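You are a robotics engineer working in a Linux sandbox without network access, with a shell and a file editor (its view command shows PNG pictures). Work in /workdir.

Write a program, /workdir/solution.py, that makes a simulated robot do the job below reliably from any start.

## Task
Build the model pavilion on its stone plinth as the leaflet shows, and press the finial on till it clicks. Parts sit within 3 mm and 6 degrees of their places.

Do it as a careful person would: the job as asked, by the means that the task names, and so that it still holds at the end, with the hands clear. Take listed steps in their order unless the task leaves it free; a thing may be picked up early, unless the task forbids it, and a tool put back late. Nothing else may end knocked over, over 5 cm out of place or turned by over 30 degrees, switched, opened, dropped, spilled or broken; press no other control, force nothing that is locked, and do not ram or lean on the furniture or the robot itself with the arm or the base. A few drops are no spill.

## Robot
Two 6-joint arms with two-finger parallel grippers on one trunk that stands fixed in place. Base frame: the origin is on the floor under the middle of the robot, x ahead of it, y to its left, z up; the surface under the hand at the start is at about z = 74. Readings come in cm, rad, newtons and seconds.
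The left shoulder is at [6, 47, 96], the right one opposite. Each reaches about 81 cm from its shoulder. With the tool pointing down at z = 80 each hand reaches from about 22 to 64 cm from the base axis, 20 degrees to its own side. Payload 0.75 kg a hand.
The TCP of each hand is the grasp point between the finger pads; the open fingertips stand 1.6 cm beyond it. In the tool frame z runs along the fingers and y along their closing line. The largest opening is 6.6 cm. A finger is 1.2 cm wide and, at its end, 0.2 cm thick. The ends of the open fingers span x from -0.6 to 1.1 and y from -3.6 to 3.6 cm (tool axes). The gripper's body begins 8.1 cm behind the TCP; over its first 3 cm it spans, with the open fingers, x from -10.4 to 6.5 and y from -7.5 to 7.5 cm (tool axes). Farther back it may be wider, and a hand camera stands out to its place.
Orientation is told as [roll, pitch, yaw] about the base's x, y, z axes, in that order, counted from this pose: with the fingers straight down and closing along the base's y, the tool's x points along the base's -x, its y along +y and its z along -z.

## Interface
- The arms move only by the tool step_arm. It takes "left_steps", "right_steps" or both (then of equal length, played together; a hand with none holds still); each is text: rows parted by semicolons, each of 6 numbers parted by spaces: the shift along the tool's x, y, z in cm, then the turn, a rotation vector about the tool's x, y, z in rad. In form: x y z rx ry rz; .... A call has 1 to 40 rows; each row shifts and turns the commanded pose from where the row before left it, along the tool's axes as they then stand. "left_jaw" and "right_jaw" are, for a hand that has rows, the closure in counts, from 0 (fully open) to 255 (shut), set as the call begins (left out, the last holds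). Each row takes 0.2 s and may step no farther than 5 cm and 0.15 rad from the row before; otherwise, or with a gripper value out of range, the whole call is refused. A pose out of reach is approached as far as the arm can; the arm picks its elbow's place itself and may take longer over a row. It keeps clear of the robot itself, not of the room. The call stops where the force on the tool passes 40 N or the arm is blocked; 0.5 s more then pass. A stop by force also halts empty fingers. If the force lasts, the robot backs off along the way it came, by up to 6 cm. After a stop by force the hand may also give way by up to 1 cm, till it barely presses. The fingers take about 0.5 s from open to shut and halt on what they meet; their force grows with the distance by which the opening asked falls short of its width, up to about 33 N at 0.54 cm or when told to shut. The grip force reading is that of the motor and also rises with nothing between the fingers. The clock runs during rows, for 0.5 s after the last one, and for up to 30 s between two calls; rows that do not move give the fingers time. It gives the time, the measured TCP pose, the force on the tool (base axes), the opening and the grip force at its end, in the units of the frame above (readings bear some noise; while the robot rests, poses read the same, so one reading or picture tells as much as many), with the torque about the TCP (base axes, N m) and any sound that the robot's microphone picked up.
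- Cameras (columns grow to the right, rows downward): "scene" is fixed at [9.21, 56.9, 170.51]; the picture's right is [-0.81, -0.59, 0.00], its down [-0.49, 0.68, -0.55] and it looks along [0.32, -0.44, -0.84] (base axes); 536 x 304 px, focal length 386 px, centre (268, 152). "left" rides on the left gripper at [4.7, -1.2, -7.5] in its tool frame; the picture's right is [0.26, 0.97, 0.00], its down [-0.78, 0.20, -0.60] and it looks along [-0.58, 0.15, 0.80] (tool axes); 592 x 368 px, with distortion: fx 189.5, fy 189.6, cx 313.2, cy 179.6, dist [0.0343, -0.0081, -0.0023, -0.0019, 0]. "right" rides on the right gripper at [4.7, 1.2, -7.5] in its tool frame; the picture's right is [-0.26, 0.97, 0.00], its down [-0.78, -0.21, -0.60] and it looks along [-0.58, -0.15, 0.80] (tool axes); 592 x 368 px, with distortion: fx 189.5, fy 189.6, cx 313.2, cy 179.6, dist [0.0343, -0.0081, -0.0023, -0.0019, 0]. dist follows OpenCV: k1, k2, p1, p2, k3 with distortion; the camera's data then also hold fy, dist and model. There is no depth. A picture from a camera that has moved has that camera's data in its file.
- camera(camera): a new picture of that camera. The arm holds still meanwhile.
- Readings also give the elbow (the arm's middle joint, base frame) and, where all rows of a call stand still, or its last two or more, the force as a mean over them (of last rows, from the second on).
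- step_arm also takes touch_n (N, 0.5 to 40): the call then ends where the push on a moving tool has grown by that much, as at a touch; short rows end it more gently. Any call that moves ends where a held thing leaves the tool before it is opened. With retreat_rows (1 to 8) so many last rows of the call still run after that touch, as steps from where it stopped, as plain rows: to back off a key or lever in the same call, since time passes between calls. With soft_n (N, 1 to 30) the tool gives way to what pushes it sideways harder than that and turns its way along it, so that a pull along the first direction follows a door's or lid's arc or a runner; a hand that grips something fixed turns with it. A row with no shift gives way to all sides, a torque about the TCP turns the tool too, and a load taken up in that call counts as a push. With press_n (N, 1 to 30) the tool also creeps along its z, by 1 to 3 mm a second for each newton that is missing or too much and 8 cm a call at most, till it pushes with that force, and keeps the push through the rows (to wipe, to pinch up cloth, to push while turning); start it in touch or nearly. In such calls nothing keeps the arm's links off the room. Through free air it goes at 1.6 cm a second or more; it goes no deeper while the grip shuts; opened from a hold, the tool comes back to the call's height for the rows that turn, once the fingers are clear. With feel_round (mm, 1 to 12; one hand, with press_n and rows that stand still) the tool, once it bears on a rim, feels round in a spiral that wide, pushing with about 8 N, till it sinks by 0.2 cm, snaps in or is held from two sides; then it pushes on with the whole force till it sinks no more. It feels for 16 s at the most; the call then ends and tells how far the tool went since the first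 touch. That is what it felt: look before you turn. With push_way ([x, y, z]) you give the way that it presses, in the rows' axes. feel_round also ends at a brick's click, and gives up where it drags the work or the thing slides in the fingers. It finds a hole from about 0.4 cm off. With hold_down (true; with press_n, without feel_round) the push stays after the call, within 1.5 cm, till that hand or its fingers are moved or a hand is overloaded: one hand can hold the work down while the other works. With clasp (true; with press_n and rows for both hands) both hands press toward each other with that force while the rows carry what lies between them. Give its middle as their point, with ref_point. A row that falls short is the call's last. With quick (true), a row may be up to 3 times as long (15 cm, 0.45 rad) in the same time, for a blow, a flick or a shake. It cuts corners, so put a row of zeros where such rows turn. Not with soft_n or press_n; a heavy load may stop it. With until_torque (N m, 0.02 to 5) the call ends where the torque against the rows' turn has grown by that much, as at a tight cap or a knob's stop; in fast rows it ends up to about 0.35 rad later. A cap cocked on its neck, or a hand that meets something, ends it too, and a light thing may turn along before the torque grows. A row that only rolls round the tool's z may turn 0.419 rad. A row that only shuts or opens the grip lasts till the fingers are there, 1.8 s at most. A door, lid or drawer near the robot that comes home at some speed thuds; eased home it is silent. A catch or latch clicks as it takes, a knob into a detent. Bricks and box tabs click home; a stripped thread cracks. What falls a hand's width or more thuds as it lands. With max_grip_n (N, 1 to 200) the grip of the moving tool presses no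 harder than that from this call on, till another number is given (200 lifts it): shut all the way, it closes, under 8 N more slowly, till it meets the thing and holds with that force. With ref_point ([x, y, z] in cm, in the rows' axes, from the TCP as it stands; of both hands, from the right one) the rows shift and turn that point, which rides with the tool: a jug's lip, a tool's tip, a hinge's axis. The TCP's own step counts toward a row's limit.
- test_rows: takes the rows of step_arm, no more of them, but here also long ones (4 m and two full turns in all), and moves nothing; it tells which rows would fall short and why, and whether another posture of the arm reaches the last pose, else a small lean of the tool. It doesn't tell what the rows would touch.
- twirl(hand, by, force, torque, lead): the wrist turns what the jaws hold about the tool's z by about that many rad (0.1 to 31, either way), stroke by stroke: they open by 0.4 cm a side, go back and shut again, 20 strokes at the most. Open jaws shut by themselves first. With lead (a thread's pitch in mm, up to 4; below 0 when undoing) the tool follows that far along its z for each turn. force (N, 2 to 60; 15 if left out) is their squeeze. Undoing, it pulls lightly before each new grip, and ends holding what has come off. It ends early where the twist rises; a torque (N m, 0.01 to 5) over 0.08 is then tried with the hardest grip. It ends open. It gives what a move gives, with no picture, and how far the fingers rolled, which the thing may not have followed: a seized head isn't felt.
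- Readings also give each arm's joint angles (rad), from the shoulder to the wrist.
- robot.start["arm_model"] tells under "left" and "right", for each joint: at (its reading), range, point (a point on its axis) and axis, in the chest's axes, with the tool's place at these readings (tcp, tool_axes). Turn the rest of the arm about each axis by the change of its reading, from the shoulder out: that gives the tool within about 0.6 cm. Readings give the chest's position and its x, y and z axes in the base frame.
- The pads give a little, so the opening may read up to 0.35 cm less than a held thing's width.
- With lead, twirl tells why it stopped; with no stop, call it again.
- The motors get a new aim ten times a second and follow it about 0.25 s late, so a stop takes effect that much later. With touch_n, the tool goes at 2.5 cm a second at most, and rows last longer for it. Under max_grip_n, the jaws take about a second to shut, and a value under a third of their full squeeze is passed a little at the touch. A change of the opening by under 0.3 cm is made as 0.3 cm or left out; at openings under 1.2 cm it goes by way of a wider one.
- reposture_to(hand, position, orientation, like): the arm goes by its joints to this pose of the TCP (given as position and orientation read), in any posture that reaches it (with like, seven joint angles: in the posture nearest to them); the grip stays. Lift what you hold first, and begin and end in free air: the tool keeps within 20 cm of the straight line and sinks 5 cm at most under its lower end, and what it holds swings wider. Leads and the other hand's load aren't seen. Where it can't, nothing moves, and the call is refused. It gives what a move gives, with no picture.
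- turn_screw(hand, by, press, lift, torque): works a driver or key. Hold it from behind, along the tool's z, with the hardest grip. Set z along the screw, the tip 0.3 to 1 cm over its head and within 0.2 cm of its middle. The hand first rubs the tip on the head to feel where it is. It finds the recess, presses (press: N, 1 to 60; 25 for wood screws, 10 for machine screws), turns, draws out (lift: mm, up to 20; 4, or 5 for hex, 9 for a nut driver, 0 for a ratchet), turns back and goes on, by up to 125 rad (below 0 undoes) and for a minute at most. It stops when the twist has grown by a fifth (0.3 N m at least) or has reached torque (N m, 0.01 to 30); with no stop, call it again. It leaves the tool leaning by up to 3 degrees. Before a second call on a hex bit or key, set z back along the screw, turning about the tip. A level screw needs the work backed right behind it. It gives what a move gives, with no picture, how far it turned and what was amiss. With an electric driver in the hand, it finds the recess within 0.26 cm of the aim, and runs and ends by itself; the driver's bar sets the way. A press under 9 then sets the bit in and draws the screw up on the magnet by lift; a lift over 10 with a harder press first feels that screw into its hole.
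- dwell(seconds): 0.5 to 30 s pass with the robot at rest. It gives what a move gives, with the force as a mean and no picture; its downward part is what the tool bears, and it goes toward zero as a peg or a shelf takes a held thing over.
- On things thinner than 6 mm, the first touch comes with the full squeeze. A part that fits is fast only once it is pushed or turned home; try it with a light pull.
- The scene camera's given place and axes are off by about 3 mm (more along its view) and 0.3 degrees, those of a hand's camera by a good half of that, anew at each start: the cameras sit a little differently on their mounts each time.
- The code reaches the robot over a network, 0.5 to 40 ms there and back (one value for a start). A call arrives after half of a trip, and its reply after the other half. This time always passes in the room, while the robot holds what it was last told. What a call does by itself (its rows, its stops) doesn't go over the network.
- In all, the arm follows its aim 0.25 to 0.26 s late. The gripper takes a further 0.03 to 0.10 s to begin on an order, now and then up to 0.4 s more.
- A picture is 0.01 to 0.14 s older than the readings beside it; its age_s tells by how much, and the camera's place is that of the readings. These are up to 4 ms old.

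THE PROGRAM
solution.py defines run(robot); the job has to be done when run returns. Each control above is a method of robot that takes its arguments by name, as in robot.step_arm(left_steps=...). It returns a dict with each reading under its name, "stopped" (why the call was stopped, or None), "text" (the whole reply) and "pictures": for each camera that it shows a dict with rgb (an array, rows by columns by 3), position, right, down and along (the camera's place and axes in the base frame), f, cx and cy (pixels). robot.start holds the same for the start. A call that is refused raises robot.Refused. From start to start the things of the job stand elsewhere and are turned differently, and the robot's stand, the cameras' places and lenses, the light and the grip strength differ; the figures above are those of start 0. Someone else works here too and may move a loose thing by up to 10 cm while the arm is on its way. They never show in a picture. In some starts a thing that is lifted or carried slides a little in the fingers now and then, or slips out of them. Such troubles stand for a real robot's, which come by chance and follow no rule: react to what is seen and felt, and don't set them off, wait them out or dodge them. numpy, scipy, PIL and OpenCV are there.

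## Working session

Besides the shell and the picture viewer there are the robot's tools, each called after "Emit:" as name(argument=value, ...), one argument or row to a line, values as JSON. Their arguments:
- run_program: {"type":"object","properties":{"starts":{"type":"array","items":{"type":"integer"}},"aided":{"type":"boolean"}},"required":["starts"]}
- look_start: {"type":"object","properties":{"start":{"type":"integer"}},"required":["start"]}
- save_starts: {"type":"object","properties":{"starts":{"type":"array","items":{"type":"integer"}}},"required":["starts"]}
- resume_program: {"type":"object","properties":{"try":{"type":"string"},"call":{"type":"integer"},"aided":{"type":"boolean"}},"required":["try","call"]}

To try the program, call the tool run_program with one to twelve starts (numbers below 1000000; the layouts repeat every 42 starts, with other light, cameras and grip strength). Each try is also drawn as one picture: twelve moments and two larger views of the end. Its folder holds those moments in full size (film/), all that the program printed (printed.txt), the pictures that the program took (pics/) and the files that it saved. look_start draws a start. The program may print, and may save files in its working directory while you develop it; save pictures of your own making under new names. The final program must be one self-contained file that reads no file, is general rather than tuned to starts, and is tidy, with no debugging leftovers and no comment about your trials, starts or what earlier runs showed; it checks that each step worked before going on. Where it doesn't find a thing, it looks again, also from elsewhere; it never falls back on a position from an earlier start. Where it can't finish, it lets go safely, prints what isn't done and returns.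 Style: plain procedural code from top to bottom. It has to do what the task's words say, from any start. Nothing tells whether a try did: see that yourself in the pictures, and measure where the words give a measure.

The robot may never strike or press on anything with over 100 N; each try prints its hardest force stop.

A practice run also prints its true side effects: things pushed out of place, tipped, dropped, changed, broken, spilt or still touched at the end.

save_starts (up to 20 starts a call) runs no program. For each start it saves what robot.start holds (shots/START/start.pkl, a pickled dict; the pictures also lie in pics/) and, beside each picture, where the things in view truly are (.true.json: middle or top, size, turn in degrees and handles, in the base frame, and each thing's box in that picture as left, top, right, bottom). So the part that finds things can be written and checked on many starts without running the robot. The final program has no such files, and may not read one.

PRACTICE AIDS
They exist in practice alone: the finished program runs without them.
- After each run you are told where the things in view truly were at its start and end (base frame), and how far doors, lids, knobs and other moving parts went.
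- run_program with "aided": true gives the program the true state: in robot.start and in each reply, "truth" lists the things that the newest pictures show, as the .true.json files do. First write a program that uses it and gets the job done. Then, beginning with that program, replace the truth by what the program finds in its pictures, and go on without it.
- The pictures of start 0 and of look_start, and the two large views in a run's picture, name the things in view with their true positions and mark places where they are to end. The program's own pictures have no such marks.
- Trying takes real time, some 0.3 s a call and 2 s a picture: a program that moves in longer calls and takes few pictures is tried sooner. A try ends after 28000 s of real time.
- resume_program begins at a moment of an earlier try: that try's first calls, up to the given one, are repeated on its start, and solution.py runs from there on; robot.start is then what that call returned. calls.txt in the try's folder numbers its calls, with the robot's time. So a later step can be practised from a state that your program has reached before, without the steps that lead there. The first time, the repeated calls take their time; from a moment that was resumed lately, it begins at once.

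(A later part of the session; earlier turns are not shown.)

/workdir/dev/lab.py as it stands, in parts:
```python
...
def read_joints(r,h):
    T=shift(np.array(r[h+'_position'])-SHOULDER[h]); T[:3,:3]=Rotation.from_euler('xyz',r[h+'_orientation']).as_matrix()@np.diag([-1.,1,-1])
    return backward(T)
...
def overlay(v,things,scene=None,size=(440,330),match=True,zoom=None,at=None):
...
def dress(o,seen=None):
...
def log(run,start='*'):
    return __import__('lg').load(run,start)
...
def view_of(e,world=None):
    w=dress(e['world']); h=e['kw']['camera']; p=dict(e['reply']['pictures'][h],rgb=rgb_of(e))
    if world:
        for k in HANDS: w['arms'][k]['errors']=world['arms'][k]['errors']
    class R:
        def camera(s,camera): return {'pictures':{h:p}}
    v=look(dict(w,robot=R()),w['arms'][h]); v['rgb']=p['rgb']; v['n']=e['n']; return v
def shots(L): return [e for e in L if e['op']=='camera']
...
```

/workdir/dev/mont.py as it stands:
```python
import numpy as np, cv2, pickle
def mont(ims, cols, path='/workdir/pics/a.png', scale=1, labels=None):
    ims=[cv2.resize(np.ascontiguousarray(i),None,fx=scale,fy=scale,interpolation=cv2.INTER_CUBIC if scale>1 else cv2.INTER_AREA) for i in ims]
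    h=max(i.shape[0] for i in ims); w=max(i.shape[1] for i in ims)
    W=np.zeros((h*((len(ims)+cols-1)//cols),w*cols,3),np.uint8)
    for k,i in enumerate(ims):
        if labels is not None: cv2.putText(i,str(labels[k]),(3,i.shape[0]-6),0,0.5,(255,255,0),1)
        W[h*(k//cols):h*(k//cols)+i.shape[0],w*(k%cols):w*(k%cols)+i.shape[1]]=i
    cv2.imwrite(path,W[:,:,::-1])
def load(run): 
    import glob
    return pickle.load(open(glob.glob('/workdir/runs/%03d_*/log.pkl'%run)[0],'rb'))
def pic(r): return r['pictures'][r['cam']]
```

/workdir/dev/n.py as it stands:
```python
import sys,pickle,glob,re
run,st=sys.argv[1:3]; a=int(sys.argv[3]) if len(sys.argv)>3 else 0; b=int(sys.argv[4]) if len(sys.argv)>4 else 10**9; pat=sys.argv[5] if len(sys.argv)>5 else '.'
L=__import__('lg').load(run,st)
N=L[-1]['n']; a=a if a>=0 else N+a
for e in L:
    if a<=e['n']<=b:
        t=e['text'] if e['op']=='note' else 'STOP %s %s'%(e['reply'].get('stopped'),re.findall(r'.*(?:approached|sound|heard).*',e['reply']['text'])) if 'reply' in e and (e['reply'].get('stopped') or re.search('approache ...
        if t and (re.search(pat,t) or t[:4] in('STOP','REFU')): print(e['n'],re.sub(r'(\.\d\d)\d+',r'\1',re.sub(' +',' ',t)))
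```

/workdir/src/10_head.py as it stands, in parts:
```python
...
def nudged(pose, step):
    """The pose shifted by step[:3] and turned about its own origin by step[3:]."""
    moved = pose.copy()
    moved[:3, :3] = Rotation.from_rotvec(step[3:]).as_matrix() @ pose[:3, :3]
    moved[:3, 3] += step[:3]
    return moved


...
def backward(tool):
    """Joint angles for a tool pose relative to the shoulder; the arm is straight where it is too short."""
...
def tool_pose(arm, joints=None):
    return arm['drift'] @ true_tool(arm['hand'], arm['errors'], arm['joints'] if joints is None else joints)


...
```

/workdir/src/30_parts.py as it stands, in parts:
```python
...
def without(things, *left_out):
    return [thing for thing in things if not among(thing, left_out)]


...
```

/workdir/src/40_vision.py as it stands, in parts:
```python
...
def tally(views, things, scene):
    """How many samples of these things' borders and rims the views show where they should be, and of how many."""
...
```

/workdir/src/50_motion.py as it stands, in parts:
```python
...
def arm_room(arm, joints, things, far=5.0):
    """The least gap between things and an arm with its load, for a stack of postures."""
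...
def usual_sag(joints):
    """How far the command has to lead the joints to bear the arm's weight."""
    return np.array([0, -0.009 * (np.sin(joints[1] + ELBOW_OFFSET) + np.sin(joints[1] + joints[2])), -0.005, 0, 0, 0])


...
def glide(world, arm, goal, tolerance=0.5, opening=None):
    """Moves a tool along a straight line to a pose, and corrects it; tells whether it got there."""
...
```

View /workdir/pics/a.png

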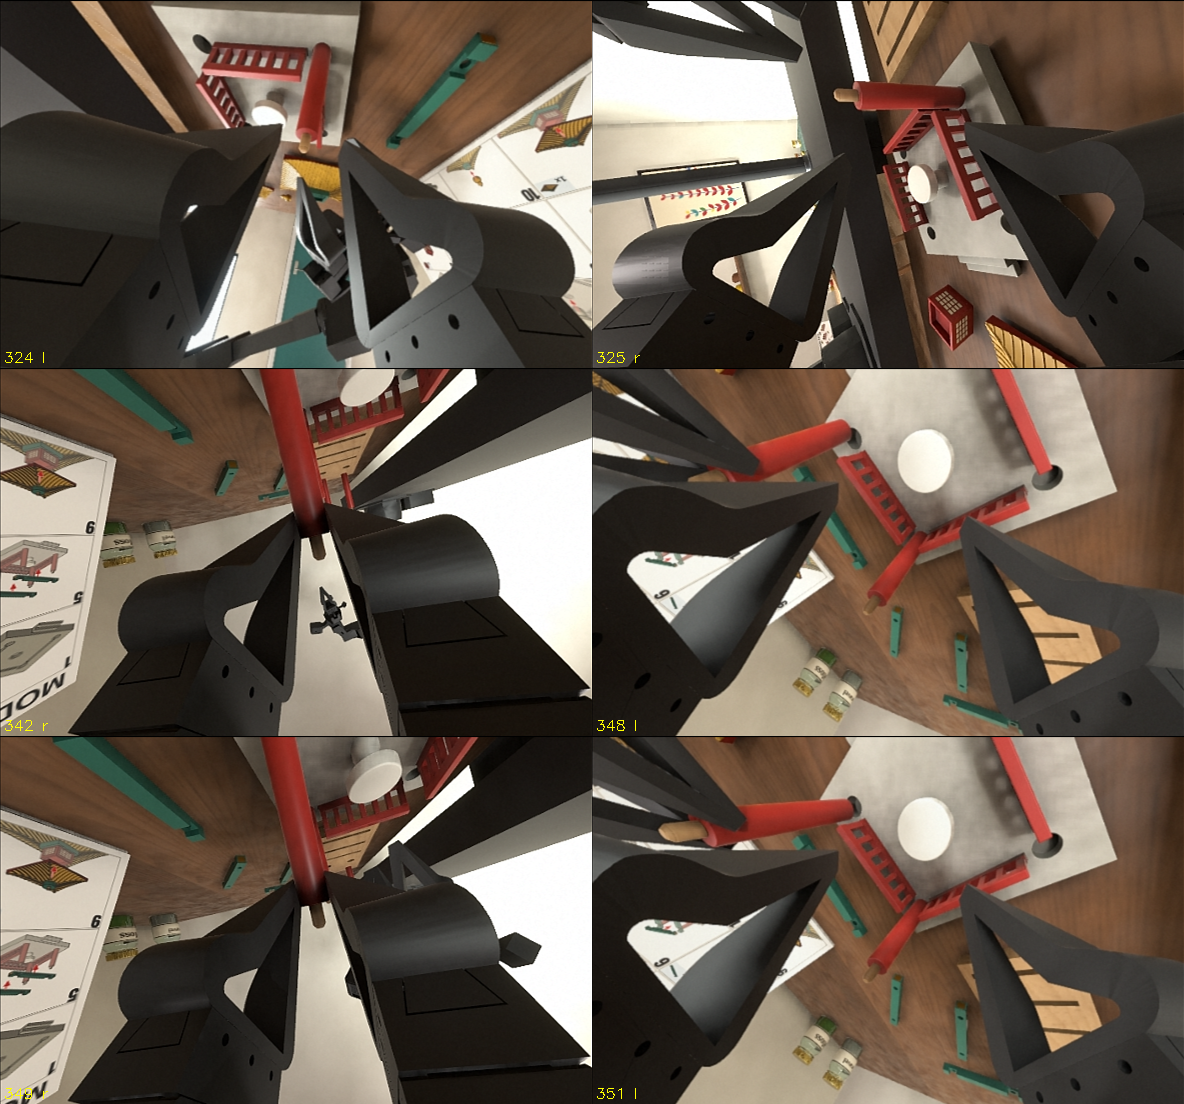

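```bash
cd /workdir/dev; cat > rt.py <<'E'
"""rt.py run start [a b]: least gap to seated parts etc. along commanded paths of long moves"""
exec(open('/workdir/dev/lab.py').read())
run,st=int(sys.argv[1]),sys.argv[2]; a,b=map(int,sys.argv[3:5]) if len(sys.argv)>3 else (60,1e9)
L=log(run,st); w=None; cmd=None; prev=None
for e in L:
    if e['op']=='snap': w=dress(e['state'][0])
    if e['op']=='fit': w=dress(e['world'])
    if e['op']=='step_arm' and w and a<=e['n']<=b and 'reply' in e:
        h='left' if 'left_steps' in e['kw'] else 'right'; rows=np.array([r.split() for r in e['kw'][h+'_steps'].split(';')],float); arm=w['arms'][h]
        if prev['op']=='reposture_to' or prevlen==40:
            c=cmd[h]; P=[]
            for r in rows: c=c@nudged(np.eye(4),r); P.append(c)
            J=backward(np.array(P)); J=J-np.array([usual_sag(j) for j in J]); arm['width']=e['reply'][h+'_width']
            if arm['width']>6: arm['held']=None
            J0=read_joints(prev['reply'],h); F=[]; j=J0.copy(); aim=J0.copy()
            fine=np.vstack([np.linspace(x,y,5)[1:] for x,y in zip(np.r_[[J[0]],J],np.r_[J,[J[-1]]])])
            for q in fine:
                aim=aim+0.3*(q-aim); d=aim-j; j=j+d-np.clip(d,-arm['lag'],arm['lag']); F.append(j)
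            th=without(w['things'],arm['held']); out=[]
            for name,Q in (('cmd',fine),('sim',np.array(F))):
                R=np.array([arm_room(arm,Q,[t],4) for t in th]); i,k=np.unravel_index(R.argmin(),R.shape)
                out.append((name,round(float(R.min()),1),th[i]['kind'],th[i].get('site'),'%d/%d'%(k,len(Q))))
            if len(sys.argv)>3 or (out[1][1]<1.2 and 8<k<len(Q)-16): print(st,e['n'],h,arm['held'] and arm['held']['kind'],*out)
        prevlen=len(rows)
    elif 'reply' in e: prevlen=0
    if 'cmd' in e: cmd=e['cmd']
    if 'reply' in e: prev=e
E
python3 rt.py 31 15 325 347
```

```text
15 327 left None ('cmd', 3.5, 'column', 'plinth', '0/84') ('sim', 2.9, 'column', 'plinth', '0/84')
15 329 right None ('cmd', 3.3, 'column', 'plinth', '90/148') ('sim', 3.1, 'column', 'plinth', '0/148')
15 341 right column ('cmd', 0.7, 'railing', 'plinth', '137/152') ('sim', 0.6, 'railing', 'plinth', '145/152')
15 347 left None ('cmd', 2.7, 'railing', 'plinth', '87/100') ('sim', 3.5, 'railing', 'plinth', '99/100')
```

```bash
cd /workdir/dev; cat > t.py <<'E'
exec(open('/workdir/dev/lab.py').read())
L=log(31,15); w=None
for e in L:
    if e['op']=='snap': w=dress(e['state'][0])
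    if e['op']=='fit': w=dress(e['world'])
    if e['op']=='step_arm' and w and 325<=e['n']<=347:
        h='left' if 'left_steps' in e['kw'] else 'right'; rows=np.array([r.split() for r in e['kw'][h+'_steps'].split(';')],float); arm=w['arms'][h]
        c=cmd[h]; P=[]
        for r in rows: c=c@nudged(np.eye(4),r); P.append(c)
        J=backward(np.array(P)); J=J-np.array([usual_sag(j) for j in J]); arm['width']=e['reply'][h+'_width']
        t=min([t for t in w['things'] if t['kind']=='railing'],key=lambda t:t['pose'][0,3])
        print(e['n'],h,arm_room(arm,J,[t],20).round(0),arm_room(arm,read_joints(e['reply'],h)[None],[t],20),e['reply'][h+'_ft_force'],re.findall('heard.*',e['reply']['text']))
        if e['n']==341: print((tool_pose(arm,J)@arm['grip'])[::2,:3,3].round(1).T)
    if 'cmd' in e: cmd=e['cmd']
E
python3 t.py; python3 show.py 31:15 big full raw 330 342
```

```text
327 left [14. 17. 20. 20. 20. 20. 20. 20. 20. 20. 20. 20. 20. 20. 20. 20. 20. 20. 20. 20.] [20.] [5.5, -0.6, 2.4] []
329 right [13. 14. 16. 18. 20. 20. 20. 20. 20. 20. 20. 20. 20. 18. 17. 16. 15. 14. 14. 14. 14. 14. 14. 14. 14. 15. 15. 16. 16. 17. 18. 18. 17. 16. 16. 16.] [16.021] [0.1, -1.3, 3.0] []
331 right [16. 16. 16. 16. 16. 16. 16.] [16.236] [-1.8, -9.5, 1.6] []
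332 right [17. 17. 17.] [16.228] [1.5, 7.8, -2.9] []
333 right [18. 18. 18.] [16.404] [0.1, 0.3, -4.0] []
334 right [18. 18. 18.] [16.654] [1.6, 6.4, -3.3] []
335 right [17. 18. 18. 18. 18. 18.] [17.839] [-3.3, -12.2, 3.0] []
336 right [17. 17. 17.] [17.458] [-1.7, -4.2, 1.7] []
337 right [17. 17. 17. 17. 17. 17.] [17.466] [-1.2, -1.9, 2.1] []
338 right [18. 18.] [17.467] [1.3, 5.5, -5.5] []
339 right [19. 19. 19. 20. 20. 20.] [18.756] [0.6, 1.2, -5.0] []
341 right [20. 20. 20. 20. 20. 20. 20. 20. 20. 20. 20. 20. 20. 20. 17. 15. 13. 12. 10.  9.  7.  6.  5.  5.  5.  4.  4.  4.  5.  5.  6.  7.  8.  9. 10. 10. 10.] [9.935] [1.1, 1.8, 2.8] []
[[ 31.2  31.   30.7  30.1  29.3  31.4  33.9  35.2  35.7  35.5  35.   34.4  33.8  33.6  34.1  35.4  38.   39.7  39.7]
 [ 20.5  19.6  17.5  14.3  10.2   5.6   0.8  -4.1  -8.6 -12.5 -15.6 -17.7 -18.9 -19.  -18.4 -17.2 -16.  -15.5 -15.5]
 [ 81.   87.2  94.4 101.1 107.2 105.   99.5  94.8  90.9  87.6  85.   82.7  80.8  79.3  78.2  77.7  77.9  78.3  78.3]]
343 right [10. 10. 10. 10.] [9.647] [-7.1, -5.0, 6.3] []
344 right [10. 10. 10.] [9.737] [1.5, 0.2, -2.5] []
345 right [11. 11. 11.] [10.225] [2.6, 1.6, -4.3] []
347 left [20. 20. 20. 20. 20. 20. 20. 20. 20. 20. 20. 20. 20. 20. 20. 20. 17. 13. 10.  7.  5.  4.  4.  4.] [4.297] [1.3, -0.7, 3.3] []
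```

View /workdir/pics/a.png

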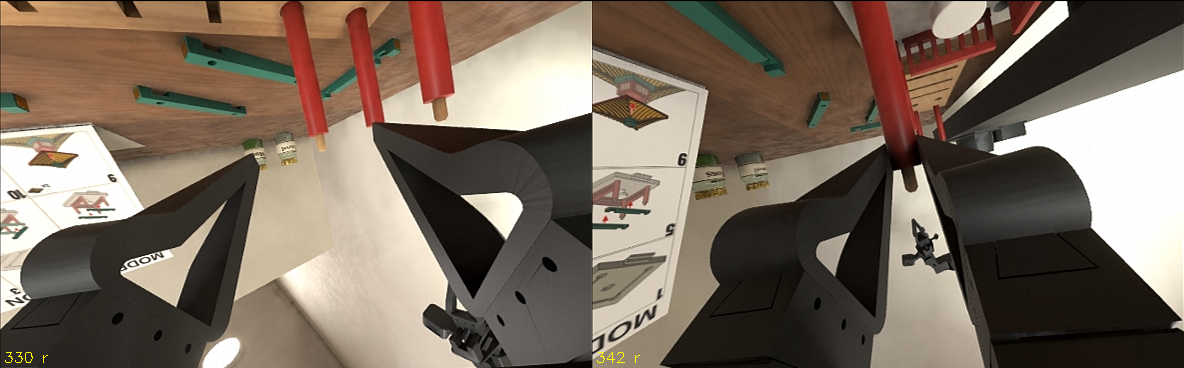

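```bash
cd /workdir/dev; cat > t.py <<'E'
exec(open('/workdir/dev/lab.py').read())
L=log(31,15); ims=[]
for n in 324,325,342,349:
    e=[e for e in shots(L) if e['n']==n][0]; v=view_of(e); w=e['world']
    t=min([t for t in w['things'] if t['kind']=='railing'],key=lambda t:t['pose'][0,3])
    ims.append(overlay(v,[t],w['things'],(400,300),zoom=2.5))
mont(ims,4)
for e in L:
    if 'reply' in e and 326<=e['n']<=341 and e['op']!='camera': print(e['n'],e['op'],e['reply']['time_s'],e['reply']['right_joint angles'],e['reply']['text'][:60].replace('\n',' '))
E
python3 t.py
```

```text
326 reposture_to 455.1 [0.48, 0.955, 0.0, 1.073, 0.967, 1.639, 2.128] time_s: 455.1 left_position: [37.73, -1.89, 88.96] left_orie
327 step_arm 459.6 [0.48, 0.955, 0.0, 1.073, 0.967, 1.639, 2.128] time_s: 459.6 left_position: [36.48, 46.97, 112.2] left_orie
328 reposture_to 460.5 [0.48, 0.955, 0.0, 1.073, 0.967, 1.639, 2.128] time_s: 460.5 left_position: [36.48, 46.97, 112.2] left_orie
329 step_arm 468.3 [1.403, 0.84, 0.0, 1.227, -1.288, 0.656, 1.688] time_s: 468.3 left_position: [36.47, 46.97, 112.2] left_orie
331 step_arm 470.4 [1.368, 0.958, 0.0, 1.061, -1.223, 0.648, 1.587] time_s: 470.4 left_position: [36.47, 46.97, 112.2] left_orie
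332 step_arm 471.5 [1.368, 0.958, 0.0, 1.065, -1.237, 0.639, 1.602] time_s: 471.5 left_position: [36.47, 46.97, 112.2] left_orie
333 step_arm 472.6 [1.368, 0.953, 0.0, 1.063, -1.23, 0.646, 1.585] time_s: 472.6 left_position: [36.47, 46.97, 112.2] left_orie
334 step_arm 473.7 [1.37, 0.948, 0.0, 1.063, -1.239, 0.644, 1.599] time_s: 473.7 left_position: [36.47, 46.98, 112.2] left_orie
335 step_arm 475.4 [1.349, 1.028, 0.0, 0.918, -1.166, 0.637, 1.494] time_s: 475.4 left_position: [36.47, 46.98, 112.2] left_orie
336 step_arm 476.5 [1.346, 1.037, 0.0, 0.918, -1.168, 0.637, 1.503] time_s: 476.5 left_position: [36.47, 46.98, 112.2] left_orie
337 step_arm 478.4 [1.346, 1.037, 0.0, 0.918, -1.168, 0.635, 1.501] time_s: 478.4 left_position: [36.47, 46.98, 112.2] left_orie
338 step_arm 479.4 [1.346, 1.035, 0.0, 0.918, -1.148, 0.641, 1.477] time_s: 479.4 left_position: [36.47, 46.98, 112.2] left_orie
339 step_arm 481.1 [1.346, 0.991, 0.0, 0.915, -1.103, 0.665, 1.415] time_s: 481.1 left_position: [36.47, 46.98, 112.2] left_orie
340 reposture_to 482.3 [1.346, 0.991, 0.0, 0.915, -1.103, 0.665, 1.415] time_s: 482.3 left_position: [36.47, 46.98, 112.2] left_orie
341 step_arm 490.2 [0.335, 0.49, 0.0, 1.848, 1.276, 1.154, -2.234] time_s: 490.2 left_position: [36.47, 46.98, 112.2] left_orie
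```

View /workdir/pics/a.png

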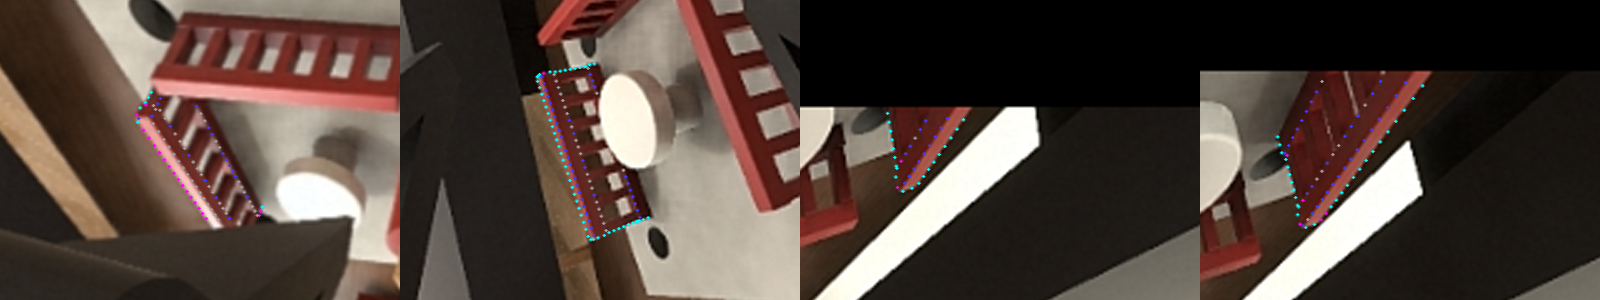

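```bash
cd /workdir/dev; cat > t.py <<'E'
exec(open('/workdir/dev/lab.py').read())
L=log(31,15); ims=[]; lab=[]
for k,e in enumerate(L):
  if e['op']=='camera' and 370<e['n']<480:
    m=[x for x in L[k:] if x['op']=='fit'][0]; w=dress(m['world']); v=view_of(dict(e,world=w))
    t=min([t for t in w['things'] if t['kind']=='railing'],key=lambda t:t['pose'][0,3])
    g,c=tally([v],[t],w['things'])
    if c>5: ims.append(overlay(v,[t],w['things'],(260,200),zoom=1.3)); lab.append('%d%s %d/%d'%(e['n'],v['hand'][0],g,c))
mont(ims,5,labels=lab)
E
python3 t.py;  python3 rt.py 31 15 370 480
```

```text
15 378 right None ('cmd', 4.0, 'plinth', 'plinth', '0/92') ('sim', 4.0, 'plinth', 'plinth', '0/92')
15 380 left None ('cmd', 3.2, 'column', 'rack', '135/148') ('sim', 3.0, 'railing', 'plinth', '0/148')
15 390 left column ('cmd', 0.6, 'railing', 'plinth', '50/68') ('sim', 0.2, 'railing', 'plinth', '55/68')
15 395 right None ('cmd', 4.0, 'plinth', 'plinth', '0/164') ('sim', 4.0, 'plinth', 'plinth', '0/164')
15 396 right None ('cmd', 4.0, 'plinth', 'plinth', '0/24') ('sim', 4.0, 'plinth', 'plinth', '0/24')
15 422 right None ('cmd', 4.0, 'plinth', 'plinth', '0/164') ('sim', 4.0, 'plinth', 'plinth', '0/164')
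15 423 right None ('cmd', 4.0, 'plinth', 'plinth', '0/8') ('sim', 4.0, 'plinth', 'plinth', '0/8')
15 425 left None ('cmd', 3.0, 'column', 'rack', '38/60') ('sim', 2.9, 'column', 'rack', '40/60')
15 433 left column ('cmd', 0.5, 'railing', 'plinth', '111/128') ('sim', 0.3, 'railing', 'plinth', '115/128')
15 440 right None ('cmd', 2.8, 'column', None, '81/104') ('sim', 2.5, 'column', None, '84/104')
15 478 left None ('cmd', 4.0, 'plinth', 'plinth', '0/108') ('sim', 3.8, 'column', 'plinth', '4/108')
15 480 right None ('cmd', 2.9, 'column', 'plinth', '8/108') ('sim', 2.8, 'column', 'plinth', '10/108')
```

View /workdir/pics/a.png

```text
The path /workdir/pics/a.png does not exist. Please provide a valid path.
```

View /workdir/pics/b.png

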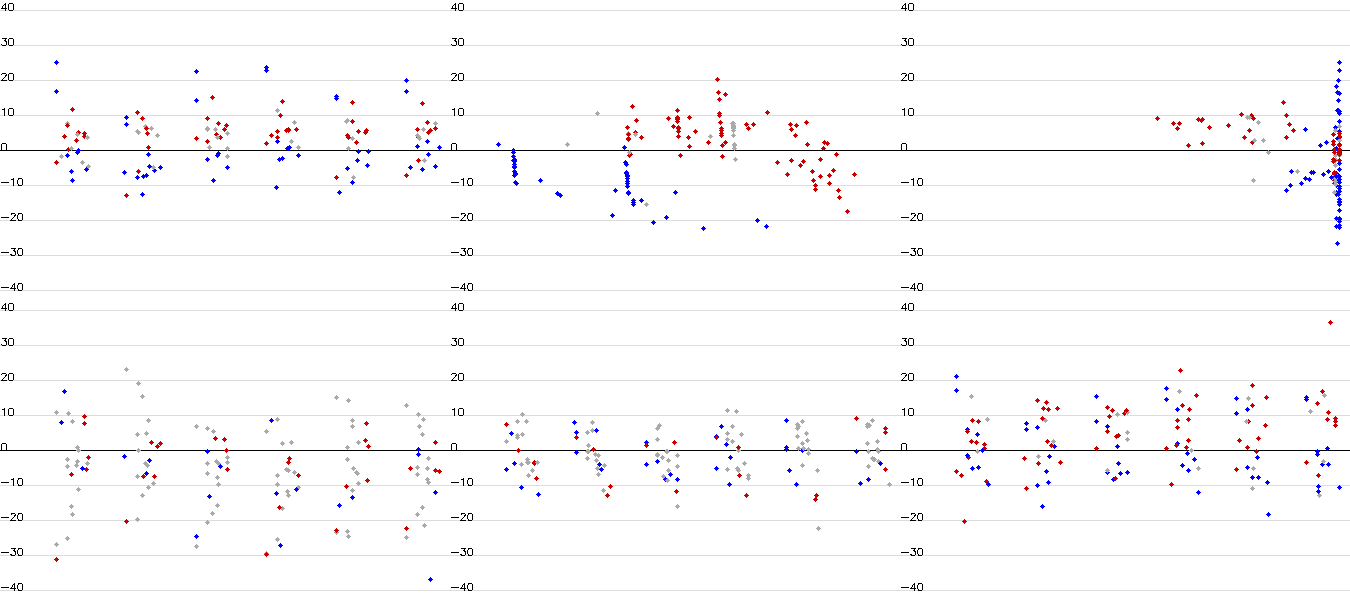

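```bash
cd /workdir/dev; python3 t.py
```

```text
(no output)
```

View /workdir/pics/a.png

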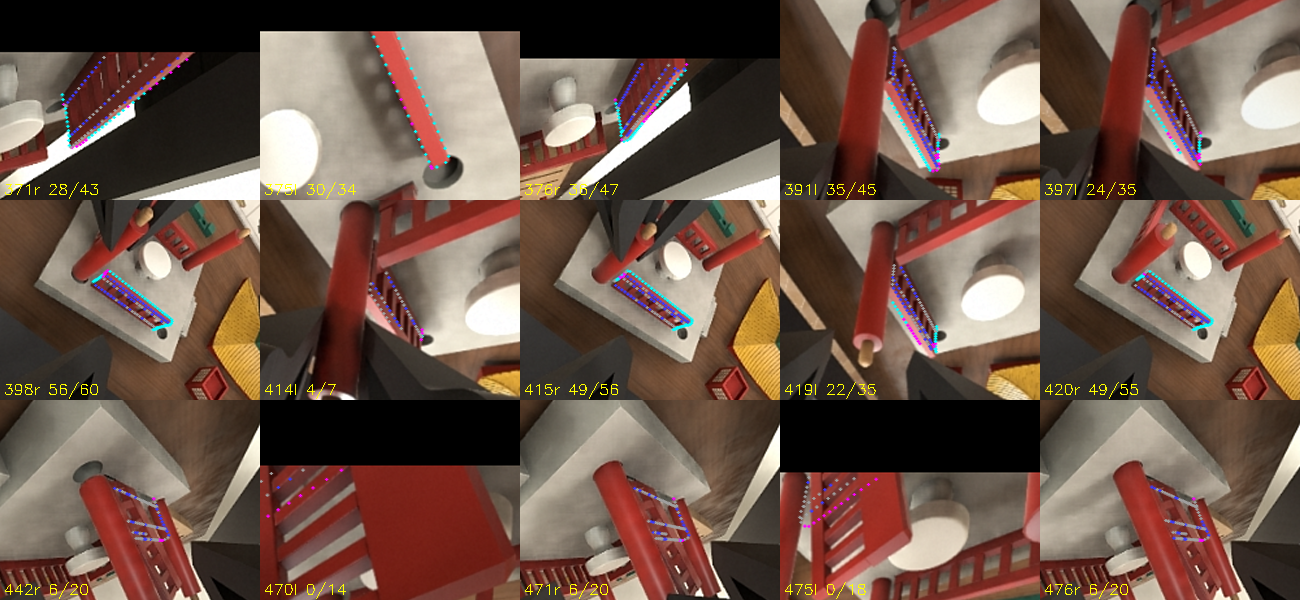

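```bash
cd /workdir/dev; cat att.py low.py; python3 n.py 31 1 135 420 | grep "insert\|measure\|grip\|travel" | cut -c1-110 | awk '/measure/{printf "%s ", $0; next} {print}' | sed 's/measure\[[0-9]*\] -> //; s/[0-9.]*s [0-9]*  insert//'
```

```text
"""att.py run kind starts: each attempt: grasp, shares before, where it stopped, miss afterwards (goal frame)"""
exec(open('/workdir/dev/lab.py').read())
import re
note=lambda *a:None
f=lambda x,p=1:' '.join('%5.*f'%(p,v) for v in x)
run=int(sys.argv[1]); kind=sys.argv[2].replace('_',' ')
for st in map(int,sys.argv[3:]):
    L=log(run,st); slot=None; low=[]; res=''; sh=''
    for e in L:
        if e['op']=='snap' and e['name']=='seat':
            slot=e['state'][1][1]; name=slot['kind'] if slot['kind']!='beam' else 'upper' if slot['support']=='beam' else 'lower'
            if name!=kind: slot=None
        if not slot: continue
        if e['op']=='note':
            t=e['text']
            if t.startswith('  lower'): last=[float(x) for x in re.findall(r'-?\d+\.?\d*(?:e[-+]?\d+)?',t)[:6]]
            if t.startswith('lower['): low.append(last[:3]); res+='v' if 'True' in t else 'x'
            if t.startswith('measure[') and not low: sh=re.search(r'-> \[(.*)\]',t)[1]; n0=e['n']-1
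        if e['op']=='fit' and low:
            w=dress(e['world']); arm=[a for a in w['arms'].values() if a['held']]
            if arm:
                arm=arm[0]; g=inverse(arm['grip']); goal=goal_of(w,slot); R=spin(Z,yaw_of(goal))[:3,:3]; d=-(difference(goal,arm['held']['pose']).reshape(2,3)@R).ravel()*MM
                print('%2d %4d-%4d'%(st,n0,e['n']-1),'%-2s'%res,'pad',f(carry(g,PAD[None])[0,::2]),'z',f((R.T@(goal@g)[:3,2])),'|',f(map(float,sh.split()),2),'|',f(d[:3]),f(d[3:],0))
            low=[]; res=''
exec(open('/workdir/dev/lab.py').read())
run,st,a,b=map(int,sys.argv[1:5]); L=log(run,st); prev=None; txt=''
import re
for e in L:
    if e['op']=='note' and e['text'].startswith('  lower'): txt=' '.join('%5.1f'%float(x) if i<3 else '%3.0f'%float(x) for i,x in enumerate(re.findall(r'-?\d+\.?\d*(?:e-?\d+)?',e['text'])[:6]))
    if e['op']=='camera' and a<=e['n']<=b: print('pic')
    if e['op']=='step_arm':
        h='left' if 'left_steps' in e['kw'] else 'right'; q=read_joints(e['reply'],h)
        if a<=e['n']<=b:
            d=difference(e['cmd'][h],prev['cmd'][h])*MM; m=difference(forward(q),forward(read_joints(prev['reply'],h)))*MM
            print(e['n'],'%-30s'%txt,'|c',' '.join('%4.1f'%x for x in d[:3]),'%2.0f'%length(d[3:]),'|m',' '.join('%4.1f'%x for x in m[:3]),'|lead',' '.join('%3.0f'%x for x in 1000*(backward(e['cmd'][h])-q)))
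        prev=e; txt=''
135 [0.82 0.96 0.86] 0.2s 137 travel[135] right [ 0. -0.35 1.75 0. 1.45 0. ] -> True 0.1s
139 travel[135] left [-0.64 0.96 0.97 -0.52 1.82 2.38] 6.60 -> True 0.4s
140 [0.92 0.9 ] 0.2s 150 travel[148] left [-0.66 0.88 1.16 -0.99 0.64 1.36] -> True 0.4s
151 [0.86 1. ] 0.1s 151  grip [ -0.41 1.24 3.09 -29.42 -81.32 2.59]
155 travel[153] right [ 0.73 0.59 1.65 -0.15 0.33 0.53] 6.60 -> True 0.1s
157 [0.78 0.71 0.87]  2 0 4.2 [ -2.22 1.12 -17.90 -8.52 85.09 16.22]
160 [0.71 0.75 0.89]  2 0 4.2 [ -0.86 -0.06 -15.41 10.20 11.51 -16.84 ]
173 [0.82 0.75 0.94]  1 2 -4.2 [ 1.95 -0.48 -8.25 4.12 -10.85 11.63]
180 [0.86 0.7 0.95]  1 1 -4.2 [ 1.40 -0.04 -7.52 8.22 -22.3 1.09]
184 [0.62 0.78 0.94]  2 0 4.2 [ -1.58 0.73 -6.96 8.31 2.12 -13.78]
217 [0.72 0.72 0.93]  2 2 4.2 [ 1.91 0.54 -9.42 14.09 -2.91 3.76]
225 [0.67 0.68 0.94]  2 0 4.2 [ 0.23 -0.83 -10.19 -6. 12.58 4.20]
235 [0.73 0.77 0.94]  1 2 -4.2 [ 2.02 -0.59 -8.34 -4.73 5.65 13.53]
247 [0.91 0.76 0.95]  1 1 -4.2 [ 1.18 -0.57 -7.04 9.09 -16.13 10.60]
251 [0.76 0.75 0.94]  2 0 4.2 [ -0.84 0.53 -5.33 24.78 -26.60 -7.58]
255 [0.75 0.74 0.93]  1 2 -4.2 [ 0.56 0.20 -12.93 24.07 -38.98 -2.34]
267 [0.87 0.69 0.93]  1 1 -4.2 [ 0.46 0.68 -13.43 45.40 -72.68 -11.99]
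270 [0.79 0.71 0.93]  2 0 4.2 [ -2.46 -0.40 -8.43 14.58 -29.70 6.47 ]
283 [0.75 0.72 0.94]  1 2 -4.2 [ 0.75 -0.73 -10.56 -11.23 -34.69 16.31]
299 [0.85 0.71 0.95]  1 1 -4.2 [ 1.26 -0.71 -9.15 -34.27 -38.30 15.91]
304 [0.82 0.75 0.95]  1 0 -4.2 [ 0.34 0.47 -12.75 17.82 -42.42 3.38]
315 [0.79 0.74 0.94]  1 1 -4.2 [ 0.73 -0.74 -10.70 14.54 -49.99 17.22 ]
320 [0.83 0.76 0.94]  1 0 -4.2 [ 0.21 1.48 -12.98 -6.66 -28.15 -8.29]
339 [0.8 0.75 0.95]  1 1 -4.2 [ 1.68 0.55 -8.04 -4.95 -28.28 1.06]
343 [0.7 0.74 0.94]  1 0 -4.2 [ 0.32 0.70 -11.52 18.58 -15.97 -2.85]
355 [0.83 0.7 0.95]  1 1 -4.2 [ 0.97 0.06 -7.84 20.02 -24.23 -2.66 ]
363 [0.82 0.72 0.94]  1 0 -4.2 [ 0.87 0.67 -13.65 0.10 -91.97 -10.55]
367 [0.85 0.76 0.94]  2 0 4.2 [-1.21 -0.74 -9.15 1.75 0.36 -7.14 ]
378 [0.81 0.75 0.95]  1 2 -4.2 [ 3.11 -1.09 -9.43 -6.22 7.46 13.69]
400 [0.89 0.66 0.95]  1 1 -4.2 [ 0.97 -0.32 -7.71 -32.91 -21.91 10.85]
404 [0.87 0.73 0.96]  1 0 -4.2 [ 0.70 -0.41 -14.50 1.38 -72.69 12.07 ]
412 [0.91 0.76 0.88]  2 0 4.2 [-2.37 3.80 -8.74 15.15 -4.10 0.50]
415 [0.82 0.77 0.95]  2 0 4.2 [ 0.04 -1.22 -11.25 2.38 12.05 -3.61]
```

```bash
cd /workdir/dev; python3 low.py 31 1 160 180; python3 low.py 31 1 255 267; python3 show.py 31:1 179 180 266 267 338 339 399 400
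```

```text
pic
161                                |c -2.9 -0.8 -11.4 14 |m -0.0  0.0  0.2 |lead   1 -24   0  -9  -1   7
162  -0.9  -0.1 -15.4  10  12 -17  |c -1.3  0.8 -6.5  0 |m -2.5  0.8 -3.1 |lead  -0 -17  -4  -5  -8   2
163  -0.6   0.3 -15.4  16   7 -17  |c  0.4 -0.0 -7.5  0 |m  0.8 -0.5 -2.5 |lead   0  -8  -6  -6  -7   3
164  -1.7  -1.9 -12.2  15   3 -11  |c  0.5 -1.4  2.1  0 |m  0.1  0.5 -1.0 |lead  -2  -9 -15   3  -4 -10
165  -0.9  -1.0  -9.5  20  -1 -11  |c  2.1  0.2  2.5  0 |m  0.2  0.3 -0.4 |lead   1 -10 -20  -1  -1  -4
166  -1.5  -0.8  -8.6  20   1 -11  |c -0.8 -2.5  3.0  0 |m  1.3 -0.8  1.5 |lead  -3 -13 -18   1  -0  -6
167  -2.1  -0.8  -8.4  16   7 -13  |c -0.4  1.3 -6.5  0 |m  0.0 -0.2 -2.6 |lead  -2 -10 -11  -8  -4   8
168  -1.0   0.1  -9.9  15   7 -18  |c  0.8  1.6 -2.9  0 |m -0.3 -0.1 -2.1 |lead   2  -9 -11  -7  -1   7
169  -0.7   0.1  -7.3  15   5 -18  |c -1.6 -1.3 -2.3  0 |m  0.5 -0.2 -0.3 |lead  -3  -9  -7  -7  -6   8
170  -0.6  -0.1  -5.1  18   3 -16  |c  1.1  1.6 -1.4  0 |m  0.0  0.1 -1.9 |lead   1 -10  -8  -2  -2   3
171  -0.2   0.3  -4.7  17   0 -17  |c  1.1 -1.9  7.1 11 |m -0.2  0.3 -0.9 |lead  -0 -20  -9 -11  -4   4
pic
pic
174                                |c -0.6  2.0  5.4  0 |m -0.4  1.0 -1.5 |lead   1 -36  -2  -1   2  -0
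175   2.0  -0.5  -8.3   4 -11  12  |c -2.2 -1.4 -3.7  0 |m -0.2  0.2  0.2 |lead  -3 -29  -3  -3   0   4
176   0.9  -0.7  -6.7  -2 -10   6  |c  1.0 -1.3  3.0  0 |m -0.3 -0.2 -0.1 |lead  -3 -30 -11  -1   4  -3
177   0.7  -0.6  -7.1  -0 -13   2  |c -2.4  2.0 -6.4  0 |m  0.3  0.1  0.1 |lead  -4 -27   4  -7  -3   8
178   0.7  -0.9  -6.7   0  -8   3  |c  3.6 -0.6  0.2  9 |m  0.0 -0.0  0.2 |lead  -0 -17 -14  -8   1   7
pic
pic
pic
256                                |c -0.7  1.0 -4.7 10 |m -0.3  0.1  0.2 |lead   1 -25  -1 -11   1   5
257   1.3  -0.1 -12.9  24 -39  -2  |c -2.4  0.1 -0.7  0 |m  0.0  0.0 -0.1 |lead  -2 -31  12 -18  -4  13
258   1.1  -0.6 -13.0  28 -36   6  |c  4.4  2.9 -4.0  0 |m -0.1  0.1  0.4 |lead   6 -17  -0 -17  -2  13
259   1.1  -0.6 -12.9  28 -37   6  |c -4.7 -1.2 -0.8  0 |m  0.2  0.1 -0.9 |lead  -1 -26  15 -16  -6  15
260   1.1  -0.9 -13.4  30 -39  12  |c  0.6 -0.6  5.5  0 |m -0.1  0.0 -0.1 |lead  -0 -33   8  -0   2  -1
261   1.2  -0.5 -12.7  29 -44   6  |c -0.6  1.4 -2.4  0 |m -0.7  0.6  0.5 |lead   1 -28   8  -3   3   5
262   1.1  -0.4 -12.6  27 -43   3  |c -1.9  0.4 -5.9  0 |m -0.2  0.2  0.0 |lead  -1 -21  12  -8  -2  10
263   0.5  -0.9 -13.2  28 -45   1  |c  5.3  2.4 -3.7  0 |m -0.1  0.0  0.0 |lead   9  -4 -10   2  10   3
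264   0.5  -1.0 -13.5  32 -50   3  |c -0.6  1.7 -4.1  0 |m  0.0  0.3 -0.2 |lead   9  -2  -2  -3   2   5
265   0.5  -0.9 -13.6  35 -52   3  |c -1.0 -4.3 14.5 23 |m -0.0 -0.1 -0.4 |lead   3 -27   1  -2   4   4
pic
pic
```

View /workdir/pics/a.png

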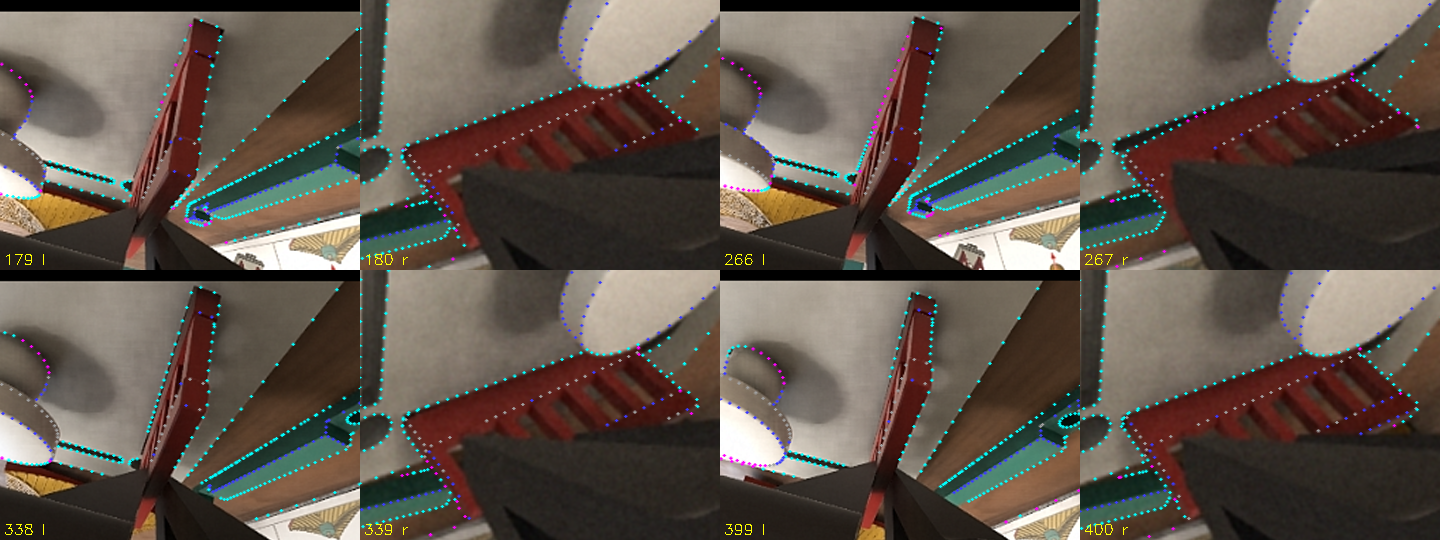

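```bash
cd /workdir/dev; cat > i.sh <<'E'
#!/bin/bash
python3 /workdir/dev/n.py $1 $2 $3 $4 | grep -v "  lower\|  trial\|lower\[\|line_up\|glide.*True\|let_go" | cut -c1-120 | uniq | awk '/measure/{printf "%s ", $0; next} {print}' | sed 's/measure\[[0-9]*\] -> //; s/[0-9.]*s [0-9]*  insert//; s/ [0-9]*\.[0-9]s//g; s/  */ /g'
E
chmod +x i.sh; ./i.sh 31 19 1035 1150;  ./i.sh 31 18 807 900; python3 show.py 31:19 1109 1110 1115 1116 1128 1129 31:18 858 859
```

```text
1035 [0.69 0.83 0.78] 1035 height 0.01 [-0.09 -0.12 0.13 26.04 -1.15 -5.19]
1035 seat[1004] right beam@ -> None
1035 height 0.01 [-0.09 -0.12 0.13 26.04 -1.15 -5.19]
1035 fill[977] beam@ -> True
1035 plan_for[1035] [2] 0.00 -> plan(9.39 left beam@[56.7 6.9 75.4])
1037 travel[1035] right [ 0. -0.35 1.75 0. 1.45 0. ] -> True
1039 travel[1035] left [-0.25 1.03 0.96 -0.92 1.2 1.83] 6.60 -> True
1040 [0.83 1. ] 1043 close_on[1040] left beam@[56.7 6.8 75.4] 3.20 -> True
1045 pick_up[1035] plan(9.39 left beam@[56.7 6.8 78.2]) -> True
1045 move_on [ inf 8.04 10.64]
1047 travel[1045] left [-0.6 0.74 1.62 -1.8 1.19 1.14] -> True
1048 [0.59 1. ] 1048 grip [ -6.43 -2.26 6.34 -7.37 116.58 6.04]
1048 hand_over[1045] left -> False
1048 move_on [ inf 8.89 inf]
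1050 travel[1048] left [-0.58 0.68 1.33 -1.03 1.05 1.2 ] -> True
1051 [0.64 1. ] 1051 grip [ -0.40 1.10 -1.51 0.39 -82.79 -28.72]
1053 travel[1051] right [0.26 0.65 2.03 1.86 1.37 2.45] 6.60 -> True
1055 [0.5 1. 1. ] 1058 close_on[1055] right beam@[44.4 -4.2 88.7] 2.99 -> True
1061 hand_over[1048] left -> True
1061 move_on [6.53 9.54 inf]
1063 travel[1061] left [ 0. -0.35 1.75 0. 1.45 0. ] -> True
1065 travel[1061] right [0.18 0.86 1.41 1.86 1.15 2.39] -> True
1066 [0.25 1. ] 1066 grip [0. 0. 0. 0. 0. 0.]
1069 travel[1067] left [-0.92 0.97 0.75 0.79 0.56 -2.78] 6.60 -> True
1069 watch[1067] right beam@ -> True
1071 [0.75 0.8 0.67] 2 0 -5.5 [ 7.03 -3.81 -9.23 -28.26 35.98 42.63]
1075 [0.76 0.8 0.65] 2 0 -5.5 [ -1.30 -0.89 -11.65 -3.19 9.08 -1.16 ]
1087 [0.77 0.83 0.75] 1 2 5.5 [ 2.24 -2. -7.74 -0.16 4.85 -11.54]
1100 [0.78 0.85 0.85] 1100 insert[1069] right beam@ -> True
1105 [0.86 0.85 0.8 ] 1105 height 0.56 [-1.39 0.28 5.46 9.03 82.47 24.07]
1109 [0.79 0.85 0.79] 1109 height 0.54 [-1.05 0.21 5.39 7.58 86.49 13.62]
1113 [0.89 0.83 0.78] 1113 height 0.72 [ -0.81 0.51 6.56 -12.54 -14.69 35.59]
1118 [0.85 0.83 0.81] 1118 height 0.7 [ -0.96 0.36 6.79 -4.97 -15.99 44.75]
1118 lose[1118] beam@[ 63.7 -12.2 87.3] -> None
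1118 seat[1061] right beam@ -> None
1120 travel[1118] right [ 0. -0.35 1.75 0. 1.45 0. ] -> True
1122 travel[1118] left [-0.39 0.89 1.42 -2.28 0.9 0.48] 6.60 -> True
1126 travel[1123] left [-0.93 0.84 1.61 2.58 0.98 1.47] 6.60 -> True
1129 travel[1127] left [-0.8 0.94 0.62 -0.04 1. 1.76] 6.60 -> True
1132 travel[1130] left [ 0. -0.35 1.75 0. 1.45 0. ] -> True
1135 travel[1130] right [ 0.8 0.37 2.12 -2.6 0.75 -2.65] 6.60 -> True
1138 travel[1136] right [ 0.53 0.7 0.69 -0. 1.48 -2.02] 6.60 -> True
1141 travel[1139] right [ 1.17 1.07 0.65 -1.19 1.54 1.91] 6.60 -> True
1142 find_in[1142] [6] beam@[ 63.7 -12.2 87.3] [18] 18 -> (beam@[ 63.7 -12.2 85.8] 0.73)
1142 seek[1118] beam@[ 63.7 -12.2 85.8] -> True
1142 plan_for[1142] [2] 0.80 -> plan(inf left beam@[62.7 16.2 75.4])
1142 fill[1035] beam@ -> False
1144 travel[1142] right [ 0. -0.35 1.75 0. 1.45 0. ] -> True
807 [0.83 0.74 0.82] 807 height 0.04 [ 0.27 -0.31 0.26 -3.10 -0.62 10.10]
807 seat[769] left beam@ -> None
807 height 0.04 [ 0.27 -0.31 0.26 -3.10 -0.62 10.10]
807 fill[759] beam@ -> True
807 plan_for[807] [2] 0.00 -> plan(1.77 left beam@[56.9 34.4 75.4])
809 travel[807] right [ 0. -0.35 1.75 0. 1.45 0. ] -> True
811 travel[807] left [ 0.12 0.77 1.49 -0.95 1.08 2.04] 6.60 -> True
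812 [0.97 1. ] 815 close_on[812] left beam@[56.9 34.3 75.4] 3.20 -> True
817 pick_up[807] plan(1.77 left beam@[56.7 34.3 78.4]) -> True
817 move_on [1.38 8.12 inf]
819 travel[817] left [-0.92 0.87 0.9 0.82 0.99 -1.37] -> True
820 [0.64 1. ] 820 grip [-0.11 -0.07 -0.38 -7.70 4.04 3.14]
824 travel[822] right [0.5 0.87 1.13 1.41 0.91 0.21] 6.60 -> True
824 watch[822] left beam@ -> True
826 [0.77 0.88 0.78] 2 0 -5.5 [ 0.17 -0.98 -16.59 -8.81 5.45 -4.36]
843 [0.76 0.9 0.79] 1 2 5.5 [ 0.00 -1.84 -7.89 -1.57 4.45 0.95]
863 [0.74 0.89 0.81] 863 insert[824] left beam@ -> True
873 [0.73 0.86 0.82] 873 height 0.78 [ -0.55 -0.31 4.36 6.58 -63.56 -9.65]
878 [0.72 0.86 0.79] 878 height 0.63 [ 0.13 -0.06 3.29 -8.18 -55.93 -15.24]
884 [0.7 0.89 0.8 ] 884 height 0.58 [ -0.2 -3.62 2.96 21.60 -50.54 -60.64]
889 [0.91 0.81 0.75] 889 height 0.71 [ -0.97 -4.50 3.72 19.90 -61.16 -68.30]
889 lose[889] beam@[55.1 2.6 87. ] -> None
889 seat[817] left beam@ -> None
891 travel[889] right [ 0. -0.35 1.75 0. 1.45 0. ] -> True
893 travel[889] left [-0.35 0.4 2.2 -2.43 0.89 0.65] 6.60 -> True
896 travel[894] left [-0.44 1. 0.55 -0.54 1.56 2.5 ] 6.60 -> True
899 travel[897] left [-0.93 0.24 2.26 2.63 0.57 2.73] 6.60 -> True
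```

```bash
cd /workdir/dev; python3 show.py 31:19 1099 1100 1104 1105 1112 1113 1117 1118 31:18 862 863 872 873 883 884 888 889
```

```text
(no output)
```

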